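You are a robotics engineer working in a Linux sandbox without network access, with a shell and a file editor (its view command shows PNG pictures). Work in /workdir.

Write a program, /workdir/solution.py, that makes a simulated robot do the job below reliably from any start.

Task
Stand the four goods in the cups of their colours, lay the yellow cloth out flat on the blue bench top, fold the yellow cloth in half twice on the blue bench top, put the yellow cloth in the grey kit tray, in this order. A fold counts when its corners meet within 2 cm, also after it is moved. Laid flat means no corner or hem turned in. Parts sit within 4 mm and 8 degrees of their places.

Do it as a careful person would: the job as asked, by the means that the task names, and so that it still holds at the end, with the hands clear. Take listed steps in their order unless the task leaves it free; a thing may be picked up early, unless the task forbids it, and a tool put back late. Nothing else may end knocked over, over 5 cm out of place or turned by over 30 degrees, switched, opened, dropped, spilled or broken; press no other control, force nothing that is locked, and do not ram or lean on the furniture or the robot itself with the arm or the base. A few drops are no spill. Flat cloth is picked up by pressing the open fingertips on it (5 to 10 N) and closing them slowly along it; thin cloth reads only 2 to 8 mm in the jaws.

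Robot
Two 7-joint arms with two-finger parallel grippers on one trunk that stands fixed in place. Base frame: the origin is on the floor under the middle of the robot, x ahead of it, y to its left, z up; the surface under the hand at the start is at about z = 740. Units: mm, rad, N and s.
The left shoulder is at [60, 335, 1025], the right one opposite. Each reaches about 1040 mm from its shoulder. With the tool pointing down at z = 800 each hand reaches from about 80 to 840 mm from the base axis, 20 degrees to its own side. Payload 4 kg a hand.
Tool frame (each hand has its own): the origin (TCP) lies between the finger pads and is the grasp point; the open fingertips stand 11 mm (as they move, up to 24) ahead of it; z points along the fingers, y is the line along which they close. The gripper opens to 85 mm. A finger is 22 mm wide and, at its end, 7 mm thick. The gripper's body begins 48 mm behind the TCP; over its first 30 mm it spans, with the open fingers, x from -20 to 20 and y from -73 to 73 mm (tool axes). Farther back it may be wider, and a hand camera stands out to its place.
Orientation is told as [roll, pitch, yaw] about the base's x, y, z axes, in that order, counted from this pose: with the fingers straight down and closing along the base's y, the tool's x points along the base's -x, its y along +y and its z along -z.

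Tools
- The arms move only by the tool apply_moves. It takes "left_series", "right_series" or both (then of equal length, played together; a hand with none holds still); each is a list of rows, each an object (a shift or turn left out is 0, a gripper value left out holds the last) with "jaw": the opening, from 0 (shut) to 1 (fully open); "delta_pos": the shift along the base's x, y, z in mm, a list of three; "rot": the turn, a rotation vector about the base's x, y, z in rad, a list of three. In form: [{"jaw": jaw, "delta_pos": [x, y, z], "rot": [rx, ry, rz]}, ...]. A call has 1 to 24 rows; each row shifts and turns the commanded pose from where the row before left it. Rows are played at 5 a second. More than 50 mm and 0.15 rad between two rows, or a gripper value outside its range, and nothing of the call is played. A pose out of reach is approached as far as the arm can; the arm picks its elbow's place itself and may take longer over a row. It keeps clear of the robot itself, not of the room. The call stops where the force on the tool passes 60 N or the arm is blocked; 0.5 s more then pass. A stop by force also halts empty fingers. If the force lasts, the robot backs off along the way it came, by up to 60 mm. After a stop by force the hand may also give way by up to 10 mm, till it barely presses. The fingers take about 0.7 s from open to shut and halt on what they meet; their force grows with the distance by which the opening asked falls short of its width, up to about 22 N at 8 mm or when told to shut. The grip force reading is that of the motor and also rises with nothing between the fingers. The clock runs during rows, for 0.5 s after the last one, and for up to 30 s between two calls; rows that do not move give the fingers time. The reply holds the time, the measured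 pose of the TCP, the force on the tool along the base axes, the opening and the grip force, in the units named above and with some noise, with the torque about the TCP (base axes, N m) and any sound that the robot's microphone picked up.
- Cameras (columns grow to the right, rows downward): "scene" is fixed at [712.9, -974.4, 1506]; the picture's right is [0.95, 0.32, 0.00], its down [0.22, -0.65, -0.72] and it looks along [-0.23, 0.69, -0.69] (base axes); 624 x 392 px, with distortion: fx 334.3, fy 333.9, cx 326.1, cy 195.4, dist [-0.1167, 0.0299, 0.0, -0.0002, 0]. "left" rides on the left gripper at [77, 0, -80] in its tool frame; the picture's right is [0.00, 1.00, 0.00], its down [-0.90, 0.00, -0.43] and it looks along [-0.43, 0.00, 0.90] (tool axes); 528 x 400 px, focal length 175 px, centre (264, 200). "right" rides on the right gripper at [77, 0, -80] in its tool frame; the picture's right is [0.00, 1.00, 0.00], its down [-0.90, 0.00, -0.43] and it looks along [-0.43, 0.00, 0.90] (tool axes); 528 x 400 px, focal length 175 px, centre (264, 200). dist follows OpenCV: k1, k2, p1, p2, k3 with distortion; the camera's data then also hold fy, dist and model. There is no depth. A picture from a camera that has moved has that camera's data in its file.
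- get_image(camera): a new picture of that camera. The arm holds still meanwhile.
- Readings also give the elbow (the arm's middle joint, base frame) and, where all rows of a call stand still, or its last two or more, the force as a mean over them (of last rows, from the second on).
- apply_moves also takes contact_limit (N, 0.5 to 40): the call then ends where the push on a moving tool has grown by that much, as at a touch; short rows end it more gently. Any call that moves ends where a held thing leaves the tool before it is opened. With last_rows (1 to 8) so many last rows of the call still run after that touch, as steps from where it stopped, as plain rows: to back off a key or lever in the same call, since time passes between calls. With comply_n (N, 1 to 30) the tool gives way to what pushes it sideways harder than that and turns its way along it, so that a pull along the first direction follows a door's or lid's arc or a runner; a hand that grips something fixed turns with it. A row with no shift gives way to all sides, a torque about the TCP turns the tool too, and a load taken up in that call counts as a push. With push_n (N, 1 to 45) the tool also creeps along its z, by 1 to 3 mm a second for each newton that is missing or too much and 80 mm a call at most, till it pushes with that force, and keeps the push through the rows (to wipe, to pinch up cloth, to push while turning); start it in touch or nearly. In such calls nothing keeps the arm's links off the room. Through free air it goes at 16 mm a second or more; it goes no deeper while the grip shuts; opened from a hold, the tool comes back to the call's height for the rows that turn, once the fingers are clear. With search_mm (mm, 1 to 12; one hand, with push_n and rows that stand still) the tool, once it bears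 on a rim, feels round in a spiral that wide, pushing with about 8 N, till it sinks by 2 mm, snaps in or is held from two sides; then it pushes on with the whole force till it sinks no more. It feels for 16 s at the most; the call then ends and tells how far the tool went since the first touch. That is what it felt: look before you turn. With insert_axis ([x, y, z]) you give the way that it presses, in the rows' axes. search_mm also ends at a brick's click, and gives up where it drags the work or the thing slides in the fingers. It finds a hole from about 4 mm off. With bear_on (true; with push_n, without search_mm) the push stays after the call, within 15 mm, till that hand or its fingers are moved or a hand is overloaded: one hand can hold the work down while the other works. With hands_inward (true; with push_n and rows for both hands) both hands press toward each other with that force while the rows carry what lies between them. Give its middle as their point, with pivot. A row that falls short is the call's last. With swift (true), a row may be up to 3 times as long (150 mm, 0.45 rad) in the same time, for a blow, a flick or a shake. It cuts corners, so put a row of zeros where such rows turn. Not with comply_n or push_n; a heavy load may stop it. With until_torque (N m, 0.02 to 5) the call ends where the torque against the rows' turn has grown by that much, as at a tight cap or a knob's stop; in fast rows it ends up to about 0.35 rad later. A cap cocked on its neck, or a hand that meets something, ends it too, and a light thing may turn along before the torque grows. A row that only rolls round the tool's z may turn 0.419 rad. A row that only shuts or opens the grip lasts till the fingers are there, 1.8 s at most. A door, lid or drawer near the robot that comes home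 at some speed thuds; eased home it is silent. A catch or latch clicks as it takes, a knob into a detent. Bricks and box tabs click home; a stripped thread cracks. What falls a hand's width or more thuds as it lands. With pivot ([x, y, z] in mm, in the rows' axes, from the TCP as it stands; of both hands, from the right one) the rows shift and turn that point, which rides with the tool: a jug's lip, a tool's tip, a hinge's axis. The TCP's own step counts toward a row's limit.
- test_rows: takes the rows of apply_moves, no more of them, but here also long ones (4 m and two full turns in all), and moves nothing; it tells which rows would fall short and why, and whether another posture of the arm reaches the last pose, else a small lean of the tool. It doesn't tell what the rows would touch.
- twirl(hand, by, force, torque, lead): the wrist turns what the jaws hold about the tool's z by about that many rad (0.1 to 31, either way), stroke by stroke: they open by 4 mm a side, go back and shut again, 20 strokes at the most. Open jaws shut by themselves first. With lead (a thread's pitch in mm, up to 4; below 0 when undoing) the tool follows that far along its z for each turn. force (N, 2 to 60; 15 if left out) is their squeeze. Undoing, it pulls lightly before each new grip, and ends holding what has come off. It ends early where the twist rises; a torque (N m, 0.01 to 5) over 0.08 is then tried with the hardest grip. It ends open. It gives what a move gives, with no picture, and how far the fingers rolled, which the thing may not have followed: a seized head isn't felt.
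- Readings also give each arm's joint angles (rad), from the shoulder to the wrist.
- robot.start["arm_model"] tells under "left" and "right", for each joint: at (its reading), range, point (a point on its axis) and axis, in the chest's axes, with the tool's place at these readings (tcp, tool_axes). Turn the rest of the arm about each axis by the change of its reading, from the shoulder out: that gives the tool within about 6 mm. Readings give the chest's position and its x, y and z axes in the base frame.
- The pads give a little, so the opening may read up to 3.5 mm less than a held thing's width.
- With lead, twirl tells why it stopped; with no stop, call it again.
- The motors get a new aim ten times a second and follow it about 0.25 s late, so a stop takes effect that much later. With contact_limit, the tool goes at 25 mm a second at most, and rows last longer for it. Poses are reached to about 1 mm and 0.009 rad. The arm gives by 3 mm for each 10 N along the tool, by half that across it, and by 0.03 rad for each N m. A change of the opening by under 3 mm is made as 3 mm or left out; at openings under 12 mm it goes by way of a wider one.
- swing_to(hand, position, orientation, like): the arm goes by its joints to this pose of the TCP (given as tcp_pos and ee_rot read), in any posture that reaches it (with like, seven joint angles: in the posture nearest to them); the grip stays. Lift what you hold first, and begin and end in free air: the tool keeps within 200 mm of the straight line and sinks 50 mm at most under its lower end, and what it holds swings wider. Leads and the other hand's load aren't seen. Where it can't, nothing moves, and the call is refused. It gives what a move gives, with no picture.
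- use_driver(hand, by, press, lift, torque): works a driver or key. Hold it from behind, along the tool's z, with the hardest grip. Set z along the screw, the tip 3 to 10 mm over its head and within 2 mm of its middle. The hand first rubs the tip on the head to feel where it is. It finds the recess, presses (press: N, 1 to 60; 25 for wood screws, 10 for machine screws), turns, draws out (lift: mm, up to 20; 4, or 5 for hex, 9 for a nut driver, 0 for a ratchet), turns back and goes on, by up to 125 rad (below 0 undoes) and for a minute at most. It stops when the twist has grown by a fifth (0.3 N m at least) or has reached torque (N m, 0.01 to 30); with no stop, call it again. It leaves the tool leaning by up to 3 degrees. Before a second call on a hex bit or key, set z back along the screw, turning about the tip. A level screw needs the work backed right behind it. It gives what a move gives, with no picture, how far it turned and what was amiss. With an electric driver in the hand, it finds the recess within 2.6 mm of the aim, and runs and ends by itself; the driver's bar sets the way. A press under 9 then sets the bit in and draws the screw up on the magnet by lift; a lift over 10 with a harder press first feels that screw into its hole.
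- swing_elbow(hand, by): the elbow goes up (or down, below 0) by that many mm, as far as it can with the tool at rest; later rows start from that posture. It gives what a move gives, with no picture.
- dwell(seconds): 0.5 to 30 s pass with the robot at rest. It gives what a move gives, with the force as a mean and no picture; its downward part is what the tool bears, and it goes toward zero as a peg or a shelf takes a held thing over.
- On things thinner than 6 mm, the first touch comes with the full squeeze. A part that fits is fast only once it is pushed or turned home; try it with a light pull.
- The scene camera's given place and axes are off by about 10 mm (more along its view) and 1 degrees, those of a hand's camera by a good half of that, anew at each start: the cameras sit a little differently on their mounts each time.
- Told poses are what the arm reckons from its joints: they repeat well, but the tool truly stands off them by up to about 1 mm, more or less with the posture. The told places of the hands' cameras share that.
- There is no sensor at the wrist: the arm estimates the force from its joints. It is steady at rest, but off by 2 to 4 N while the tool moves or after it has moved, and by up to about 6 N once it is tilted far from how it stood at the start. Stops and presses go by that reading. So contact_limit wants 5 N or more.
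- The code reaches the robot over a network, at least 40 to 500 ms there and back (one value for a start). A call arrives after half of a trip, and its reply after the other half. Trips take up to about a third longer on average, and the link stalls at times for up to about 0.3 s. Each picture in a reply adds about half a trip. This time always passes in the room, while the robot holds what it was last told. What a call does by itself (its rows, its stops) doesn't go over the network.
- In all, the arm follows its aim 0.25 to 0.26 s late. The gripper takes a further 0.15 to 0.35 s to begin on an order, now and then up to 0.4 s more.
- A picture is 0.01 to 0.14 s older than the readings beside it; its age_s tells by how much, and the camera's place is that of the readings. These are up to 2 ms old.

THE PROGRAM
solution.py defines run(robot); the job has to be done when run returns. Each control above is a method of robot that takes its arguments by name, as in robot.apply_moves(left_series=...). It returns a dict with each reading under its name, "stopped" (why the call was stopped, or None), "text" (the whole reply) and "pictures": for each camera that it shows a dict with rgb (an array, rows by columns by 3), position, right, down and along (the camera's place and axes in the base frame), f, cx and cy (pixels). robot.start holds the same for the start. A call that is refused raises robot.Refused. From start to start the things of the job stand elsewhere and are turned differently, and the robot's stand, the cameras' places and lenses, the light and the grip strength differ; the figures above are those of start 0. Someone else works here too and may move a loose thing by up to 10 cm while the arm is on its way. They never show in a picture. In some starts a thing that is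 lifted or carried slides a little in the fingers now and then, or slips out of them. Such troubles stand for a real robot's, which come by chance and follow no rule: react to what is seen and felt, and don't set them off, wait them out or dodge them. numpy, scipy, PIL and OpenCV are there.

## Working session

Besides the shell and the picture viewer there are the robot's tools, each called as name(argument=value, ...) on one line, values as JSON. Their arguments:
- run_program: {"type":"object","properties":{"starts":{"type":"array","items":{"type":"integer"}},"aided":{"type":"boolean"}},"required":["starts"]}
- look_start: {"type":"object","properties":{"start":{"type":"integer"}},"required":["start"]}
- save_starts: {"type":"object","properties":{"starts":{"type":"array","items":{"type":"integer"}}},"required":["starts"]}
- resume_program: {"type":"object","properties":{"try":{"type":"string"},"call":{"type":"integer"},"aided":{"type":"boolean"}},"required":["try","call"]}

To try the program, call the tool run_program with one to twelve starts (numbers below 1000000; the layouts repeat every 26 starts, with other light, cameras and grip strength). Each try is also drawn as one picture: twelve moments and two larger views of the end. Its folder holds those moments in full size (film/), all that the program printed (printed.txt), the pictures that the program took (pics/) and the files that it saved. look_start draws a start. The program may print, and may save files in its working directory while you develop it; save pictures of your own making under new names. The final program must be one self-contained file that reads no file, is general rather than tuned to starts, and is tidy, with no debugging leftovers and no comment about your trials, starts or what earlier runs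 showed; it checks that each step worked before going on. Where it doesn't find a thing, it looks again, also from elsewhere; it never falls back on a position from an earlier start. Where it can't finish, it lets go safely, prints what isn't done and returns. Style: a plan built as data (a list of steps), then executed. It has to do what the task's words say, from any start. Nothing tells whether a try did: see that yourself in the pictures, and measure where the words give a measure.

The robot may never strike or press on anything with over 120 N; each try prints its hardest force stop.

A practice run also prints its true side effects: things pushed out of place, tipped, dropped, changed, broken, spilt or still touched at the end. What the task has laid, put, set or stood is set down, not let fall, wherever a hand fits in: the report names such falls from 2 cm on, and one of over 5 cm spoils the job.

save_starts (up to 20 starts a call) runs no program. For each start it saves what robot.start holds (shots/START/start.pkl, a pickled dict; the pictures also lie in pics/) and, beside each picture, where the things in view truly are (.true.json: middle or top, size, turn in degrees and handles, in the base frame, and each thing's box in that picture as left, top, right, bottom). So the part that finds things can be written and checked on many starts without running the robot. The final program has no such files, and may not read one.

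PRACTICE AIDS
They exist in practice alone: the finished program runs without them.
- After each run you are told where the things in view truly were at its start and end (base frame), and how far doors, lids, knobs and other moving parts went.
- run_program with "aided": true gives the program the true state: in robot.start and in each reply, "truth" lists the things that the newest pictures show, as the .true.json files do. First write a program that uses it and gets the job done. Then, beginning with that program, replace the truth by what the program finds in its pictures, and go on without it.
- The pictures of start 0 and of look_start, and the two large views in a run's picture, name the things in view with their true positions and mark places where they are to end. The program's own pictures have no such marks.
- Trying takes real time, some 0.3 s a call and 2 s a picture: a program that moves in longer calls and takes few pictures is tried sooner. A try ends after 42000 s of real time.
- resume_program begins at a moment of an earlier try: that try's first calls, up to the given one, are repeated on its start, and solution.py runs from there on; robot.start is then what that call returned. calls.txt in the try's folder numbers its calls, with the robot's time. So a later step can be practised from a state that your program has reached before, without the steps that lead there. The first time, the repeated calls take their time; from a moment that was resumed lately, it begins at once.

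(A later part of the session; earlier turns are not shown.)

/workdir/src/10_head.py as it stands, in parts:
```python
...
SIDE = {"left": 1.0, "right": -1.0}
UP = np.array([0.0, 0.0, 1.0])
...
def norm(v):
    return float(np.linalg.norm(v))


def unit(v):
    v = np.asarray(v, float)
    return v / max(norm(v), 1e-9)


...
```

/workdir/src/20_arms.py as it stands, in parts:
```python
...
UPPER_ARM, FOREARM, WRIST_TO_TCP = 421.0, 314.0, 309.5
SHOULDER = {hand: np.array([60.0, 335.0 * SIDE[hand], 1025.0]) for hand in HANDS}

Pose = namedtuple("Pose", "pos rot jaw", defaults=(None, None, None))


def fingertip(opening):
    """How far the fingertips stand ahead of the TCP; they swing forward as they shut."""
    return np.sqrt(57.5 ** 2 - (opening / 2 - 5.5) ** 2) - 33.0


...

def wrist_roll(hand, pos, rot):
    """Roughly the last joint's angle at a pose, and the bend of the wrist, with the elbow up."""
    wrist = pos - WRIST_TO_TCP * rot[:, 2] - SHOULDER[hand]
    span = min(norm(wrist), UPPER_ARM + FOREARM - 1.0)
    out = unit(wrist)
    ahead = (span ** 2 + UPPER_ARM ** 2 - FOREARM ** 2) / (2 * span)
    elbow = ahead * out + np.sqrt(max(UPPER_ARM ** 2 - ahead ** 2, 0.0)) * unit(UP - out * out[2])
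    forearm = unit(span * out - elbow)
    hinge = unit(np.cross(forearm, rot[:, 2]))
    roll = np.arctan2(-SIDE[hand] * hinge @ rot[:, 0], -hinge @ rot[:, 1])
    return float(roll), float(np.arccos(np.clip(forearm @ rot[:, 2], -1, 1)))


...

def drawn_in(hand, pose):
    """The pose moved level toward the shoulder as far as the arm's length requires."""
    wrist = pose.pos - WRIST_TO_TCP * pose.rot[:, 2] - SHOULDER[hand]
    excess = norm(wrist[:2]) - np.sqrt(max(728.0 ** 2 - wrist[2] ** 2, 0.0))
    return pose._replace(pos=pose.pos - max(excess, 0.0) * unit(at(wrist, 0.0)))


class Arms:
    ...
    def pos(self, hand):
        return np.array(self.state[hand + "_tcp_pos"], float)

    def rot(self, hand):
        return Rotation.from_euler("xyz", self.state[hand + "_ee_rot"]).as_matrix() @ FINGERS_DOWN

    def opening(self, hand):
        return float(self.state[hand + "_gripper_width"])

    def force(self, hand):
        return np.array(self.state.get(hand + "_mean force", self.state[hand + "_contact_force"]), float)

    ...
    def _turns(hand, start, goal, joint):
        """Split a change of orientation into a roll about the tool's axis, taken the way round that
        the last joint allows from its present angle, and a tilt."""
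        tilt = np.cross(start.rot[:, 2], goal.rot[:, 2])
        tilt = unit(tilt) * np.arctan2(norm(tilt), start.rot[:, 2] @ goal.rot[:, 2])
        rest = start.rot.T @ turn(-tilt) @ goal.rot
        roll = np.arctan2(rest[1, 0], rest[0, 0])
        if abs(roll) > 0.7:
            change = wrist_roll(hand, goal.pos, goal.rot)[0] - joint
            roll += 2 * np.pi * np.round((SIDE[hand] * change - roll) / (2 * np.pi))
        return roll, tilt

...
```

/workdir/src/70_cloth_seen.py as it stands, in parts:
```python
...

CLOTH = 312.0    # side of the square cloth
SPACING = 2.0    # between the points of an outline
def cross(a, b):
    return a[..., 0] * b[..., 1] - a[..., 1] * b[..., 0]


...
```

View /workdir/view/a.png

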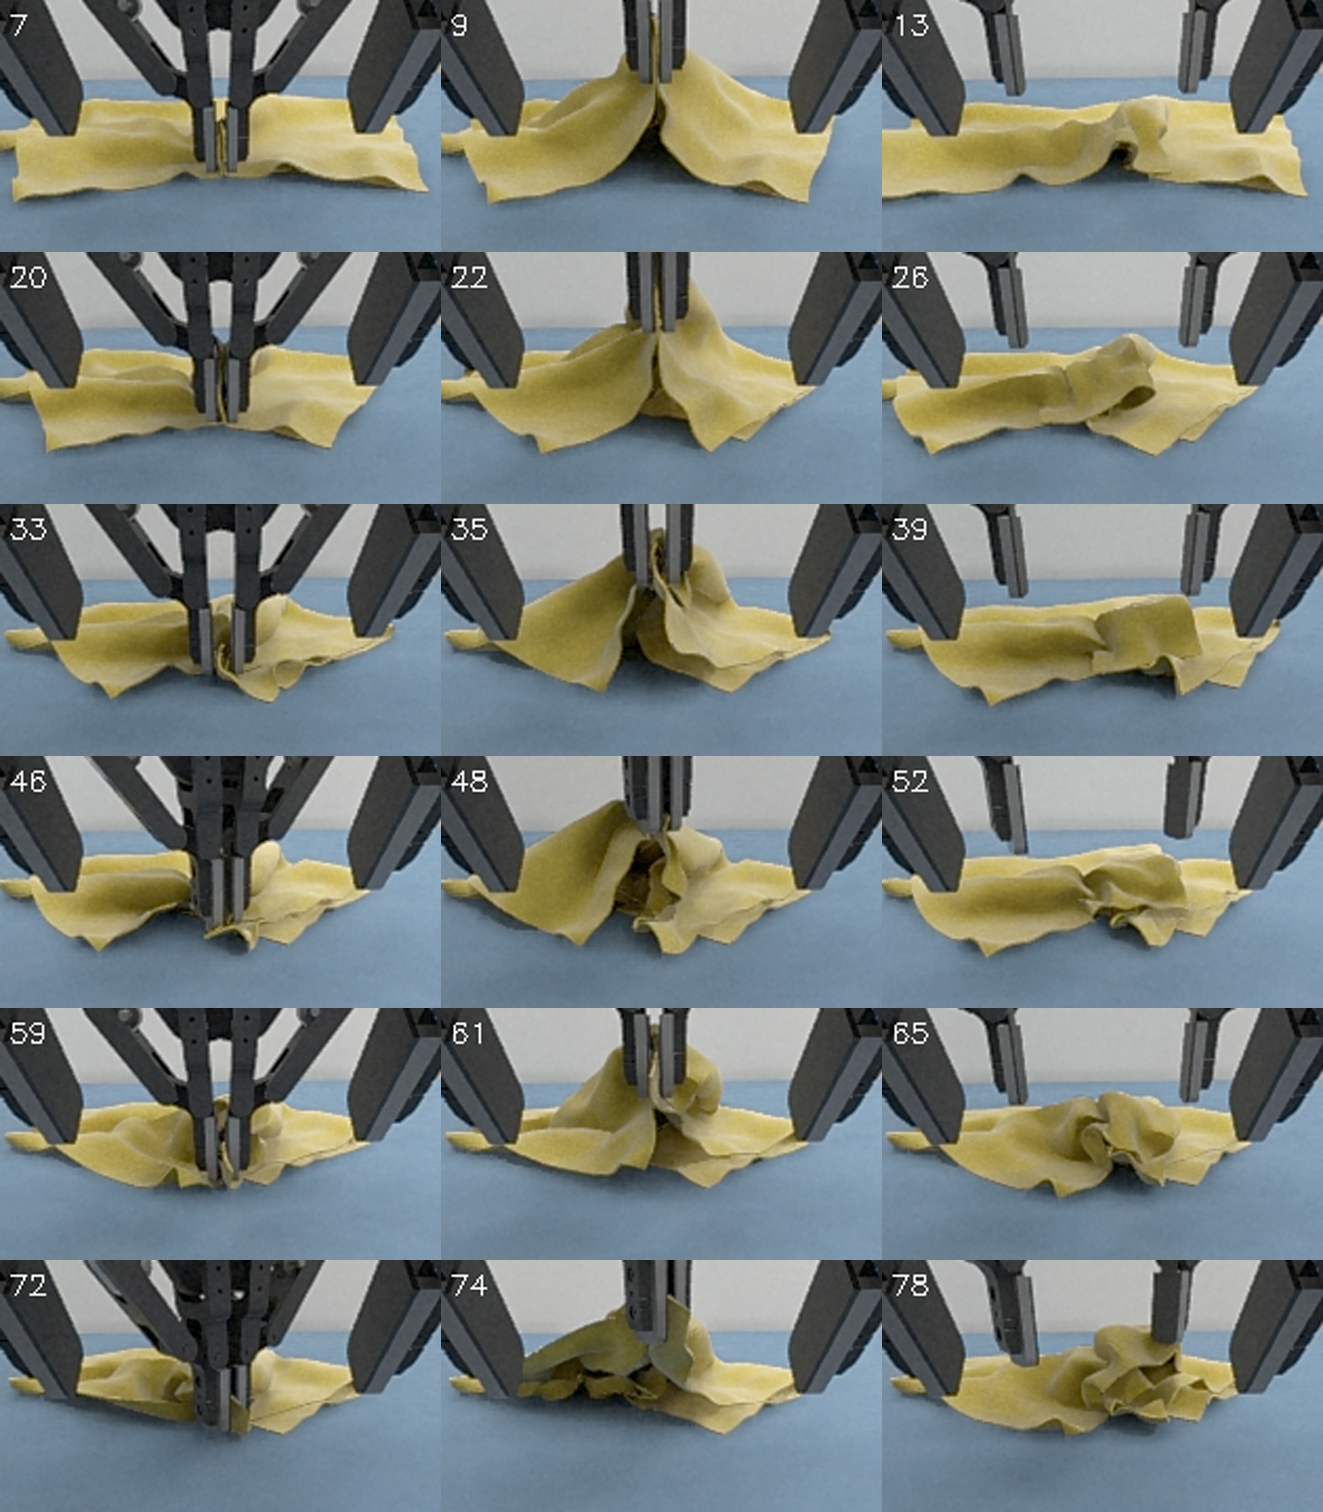

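```bash
cd /workdir
python3 - <<'E'
import re
p='/workdir/src/20_arms.py'; s=open(p).read()
old=s[s.index('def wrist_roll'):s.index('def drawn_in')]
new='''def posture(hand, pos, rot):
    """Roughly how the arm stands at a pose, with the elbow up."""
    wrist = pos - WRIST_TO_TCP * rot[:, 2] - SHOULDER[hand]
    span = min(norm(wrist), UPPER_ARM + FOREARM - 1.0)
    out = unit(wrist)
    ahead = (span ** 2 + UPPER_ARM ** 2 - FOREARM ** 2) / (2 * span)
    elbow = ahead * out + np.sqrt(max(UPPER_ARM ** 2 - ahead ** 2, 0.0)) * unit(UP - out * out[2])
    forearm = unit(span * out - elbow)
    hinge = unit(np.cross(forearm, rot[:, 2]))
    roll = np.arctan2(-SIDE[hand] * hinge @ rot[:, 0], -hinge @ rot[:, 1])
    bend = np.arccos(np.clip(forearm @ rot[:, 2], -1, 1))
    return Posture(SHOULDER[hand] + elbow, SHOULDER[hand] + wrist, norm(wrist), float(bend), float(roll))


def ease(hand, pos, rot):
    """How far a pose lies inside the arm's comfortable range, in mm (below 0: outside it)."""
    _, _, span, bend, roll = posture(hand, pos, rot)
    return min(722.0 - span, span - 275.0, 200 * (1.92 - bend), 200 * (bend - 0.3), 200 * (2.95 - abs(roll)))


def arm_gap(poses):
    """Roughly the least distance between the two arms."""
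    balls = []
    for hand, pose in poses.items():
        elbow, wrist = posture(hand, pose.pos, pose.rot)[:2]
        middles = np.r_[np.linspace(pose.pos - 60 * pose.rot[:, 2], wrist, 7), np.linspace(wrist, elbow, 8),
                        pose.pos + np.array([[75.0, 0, -87], [62, 0, -150]]) @ pose.rot.T]
        balls.append((middles, np.r_[[60] * 7, [50] * 8, 36, 45]))
    (a, radii_a), (b, radii_b) = balls
    return float((np.linalg.norm(a[:, None] - b, axis=2) - radii_a[:, None] - radii_b).min())


'''
s=s.replace(old,new).replace('wrist_roll(hand, goal.pos, goal.rot)[0]','posture(hand, goal.pos, goal.rot).roll')
s=s.replace('''defaults=(None, None, None))
''','''defaults=(None, None, None))
Posture = namedtuple("Posture", "elbow wrist span bend roll")
''')
s=s.replace('''    def force(self, hand):''','''    def tip(self, hand):
        return self.pos(hand) + self.rot(hand)[:, 2] * fingertip(self.opening(hand))

    def force(self, hand):''')
open(p,'w').write(s)
E
grep -n "wrist_roll" src/*.py; sed -i 's/^CLOTH = 312.0 /CLOTH = 315.0 /' src/70_cloth_seen.py; cat src/64_goods_move.py | sed -n 1,184p
```

```text
# ---------------------------------------------------------------- standing the goods in their cups

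class Load:
    """A good in the fingers."""

    def __init__(self, job, placing):
        self.job, self.good, self.grip, self.gripped = job, placing.good, job.pose(CARRIER), placing
        self.slid = 0.0

    def at(self, pose=None):
        return self.gripped.carried(self.grip, pose or self.job.pose(CARRIER))

    @property
    def held(self):
        return self.job.arms.opening(CARRIER) > girth(self.good)

    def check(self):
        """See whether the good has slid down in the fingers, and raise the hand by as much. Returns the picture."""
        job, placing = self.job, self.at()
        view = job.look(CARRIER)
        sight = sight_of(job, view, self.good.colour)
        if not self.held:
            raise Trouble("it slipped out of the fingers")
        if sight and placing.foot[2] > BENCH_Z:
            slides = np.arange(0.0, min(placing.foot[2] - BENCH_Z, 60.0), 2.0)
            misfits = np.array([sight.misfit(placing._replace(foot=placing.foot - slide * UP)) for slide in slides])
            slide = slides[np.argmin(misfits + 0.0015 * slides)]
            debug("slide", slide, misfits[0], misfits.min(), job.arms.opening(CARRIER))
            if slide > 6:
                self.gripped = placing._replace(foot=placing.foot - slide * UP).carried(job.pose(CARRIER), self.grip)
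                self.slid += slide
                job.go({CARRIER: Pose(job.arms.pos(CARRIER) + slide * UP), "step": 13})
        return view

    def lower(self, floor):
        """Lower the good until it bears on something. Returns how far above the floor it then seems to be."""
        def gap():
            return self.at().cloud()[:, 2].min() - floor

        for _ in range(3):
            before = gap()
            touched = self.job.arms.move({CARRIER: Pose(self.job.arms.pos(CARRIER) - UP * (before + 6)), "step": 5},
                                         contact_limit=6.0)
            if not self.held:
                raise Trouble("it slipped out of the fingers")
            if gap() < 3 or not touched or before - gap() < 1.5:
                break
        return gap()


def take(job, transfer):
    """Close in on the good, checking its place on the way, and grip it. Returns None if it was not there."""
    placing, pick = transfer.placing, transfer.pick
    good = placing.good
    stations = [above(pick), pick]
    if placing.upright and pick.rot[2, 0] > 0.1:
        # Pitched like this, the camera would look straight down on the good's head and miss its body.
        rot = tool(yaw_of(pick.rot))
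        stations.insert(0, drawn_in(CARRIER, above(Pose(pick.pos + 25 * rot[:, 0], rot, pick.jaw))))
    view = job.look_from(CARRIER, stations[0])
    for index in range(len(stations)):
        view = job.look(CARRIER) if index else view
        seen = refit_good(sight_of(job, view, good.colour), placing)
        debug("seen", seen and seen.foot, bare_share(view, placing))
        if seen and norm(seen.middle - placing.middle) < 7 and seen.axis @ placing.axis > 0.99:
            if abs(unit(view.eye - placing.middle) @ placing.axis) < 0.96:
                stations = [station._replace(pos=station.pos + seen.middle - placing.middle) for station in stations]
                placing = seen
        elif seen or bare_share(view, placing) > 0.25:
            job.go(job.rise(CARRIER))
            find_goods(job, [good.colour], [view])
            return None
        goal = stations[min(index + 1, len(stations) - 1)]
        if norm(goal.pos - job.arms.pos(CARRIER)) > 1.2:
            job.go({CARRIER: Pose(at(goal.pos, max(job.arms.pos(CARRIER)[2], goal.pos[2])), goal.rot)},
                   {CARRIER: goal, "step": 25}, {})
    job.go({CARRIER: Pose(jaw=2 * girth(good) + 6)}, {CARRIER: Pose(jaw=0.0), "rows": 3})
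    here = job.pose(CARRIER)
    closing = here.rot[:, 1]
    load = Load(job, Placing(good, placing.foot - closing * (closing @ (placing.foot - here.pos)),
                             unit(placing.axis - closing * (closing @ placing.axis))))
    if not load.held:
        raise Trouble("the fingers missed it")
    return load


def carry(job, load, transfer):
    """Take the load to where its transfer nearly ends, checking it before it crosses the tray's wall.
    Returns the picture from there."""
    path = carry_path(job, load.at(), transfer)
    distances = np.array([job.tray.distance(load.at(pose).middle) for pose in path])
    wall = int(np.argmax(distances < girth(load.good) + 22))
    for part in filter(None, (path[:wall], path[wall:])):
        job.go(*({CARRIER: pose._replace(pos=pose.pos + load.slid * UP)} for pose in part), {})
        view = load.check()
    return view


def put_down(job, load, transfer):
    """Carry the load to where the transfer ends and set it down there."""
    view = carry(job, load, transfer)
    if not transfer.into_cup:
        load.lower(BENCH_Z)
        return
    if not see_tray(job, view, load.at()):
        raise Trouble("the cups are not where they were")
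    here = job.pose(CARRIER)
    rot = turn(np.cross(load.at().axis, UP)) @ here.rot
    shift = in_cup(job, load.good.colour).point(34.0) - load.at(Pose(here.pos, rot)).foot
    job.go({CARRIER: Pose(here.pos + at(shift, max(shift[2], 0.0)), rot), "step": 13}, {CARRIER: Pose(here.pos + shift), "step": 13}, {})
    gap = load.lower(TRAY_FLOOR_Z)
    debug("gap", gap, job.arms.force(CARRIER))
    if 7 < gap < 30:
        job.arms.move({CARRIER: Pose(), "rows": 3}, push_n=6.0, search_mm=5.0, insert_axis=[0.0, 0.0, -1.0])
        gap = load.at().foot[2] - TRAY_FLOOR_Z
        debug("searched", gap)
    if gap > 15:
        raise Trouble("it does not go into its cup")


def put_back(job, load):
    """Set a good that is still in the fingers down where it was taken."""
    here, grip = job.pose(CARRIER), load.grip
    high = max(here.pos[2] + 100, grip.pos[2] + load.slid + 150)
    floor = load.gripped.cloud()[:, 2].min() + load.slid
    job.go({CARRIER: Pose(at(here.pos, high)), "step": 20}, {CARRIER: Pose(at(grip.pos, high), grip.rot), "step": 20},
           {CARRIER: Pose(grip.pos + (load.slid + 55) * UP), "step": 20})
    load.lower(floor)


def let_go(job, opening):
    """Open the fingers, gently at first, and lift the hand away."""
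    job.go({CARRIER: Pose(jaw=min(job.arms.opening(CARRIER) + 12, opening)), "rows": 3}, {CARRIER: Pose(jaw=opening), "rows": 2})
    job.go({**job.rise(CARRIER), "step": 30})


def move_good(job, transfer):
    """Carry out a transfer; after a mishap, free the hand and look where things are."""
    good, load = transfer.placing.good, None
    try:
        load = take(job, transfer)
        if load:
            debug("held", load.at().foot, load.grip.jaw)
            put_down(job, load, transfer)
            job.goods[good.colour] = load.at()
            let_go(job, transfer.put.jaw)
            if transfer.into_cup:
                job.seated.add(good.colour)
            else:
                find_goods(job, [good.colour], [job.look(CARRIER)])
    except Trouble as trouble:
        note(f"The {good.name} needs another try: {trouble}.")
        if load and load.held:
            with contextlib.suppress(Trouble):
                put_back(job, load)
        let_go(job, wide(good))
        check_cups(job)


def stand_goods(job):
    """Stand every good in its cup, shortest first where the others leave room for it."""
    job.go({"left": job.resting("left")})
    find_goods(job, list(GOODS), job.views[-8:])
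    fruitless = 0
    for _ in range(14):
        transfers = []
        waiting = [colour for colour in GOODS if colour not in job.lost | job.seated]
        # A good that lies about may be in the others' way, so it comes first.
        for colour in sorted(waiting, key=lambda colour: job.goods[colour].upright):
            transfers.append(plan_transfer(job, job.goods[colour]))
            if transfers[-1].merit > -80:
                break
        transfer = max(transfers, key=lambda option: option.merit, default=None)
        if transfer and transfer.merit > -145:
            debug("plan", transfer.placing.good.colour, transfer.placing.foot, transfer.placing.axis, transfer.into_cup, transfer.merit, transfer.pick.pos, transfer.pick.rot[:, 2], yaw_of(transfer.pick.rot), yaw_of(transfer.put.rot))
            move_good(job, transfer)
        else:
            check_cups(job)
            fruitless += 1
            if len(job.seated) == len(GOODS):
                return
            if fruitless > 2:
                break
    raise Trouble("not in its cup: " + ", ".join(GOODS[colour].name for colour in GOODS if colour not in job.seated))
```

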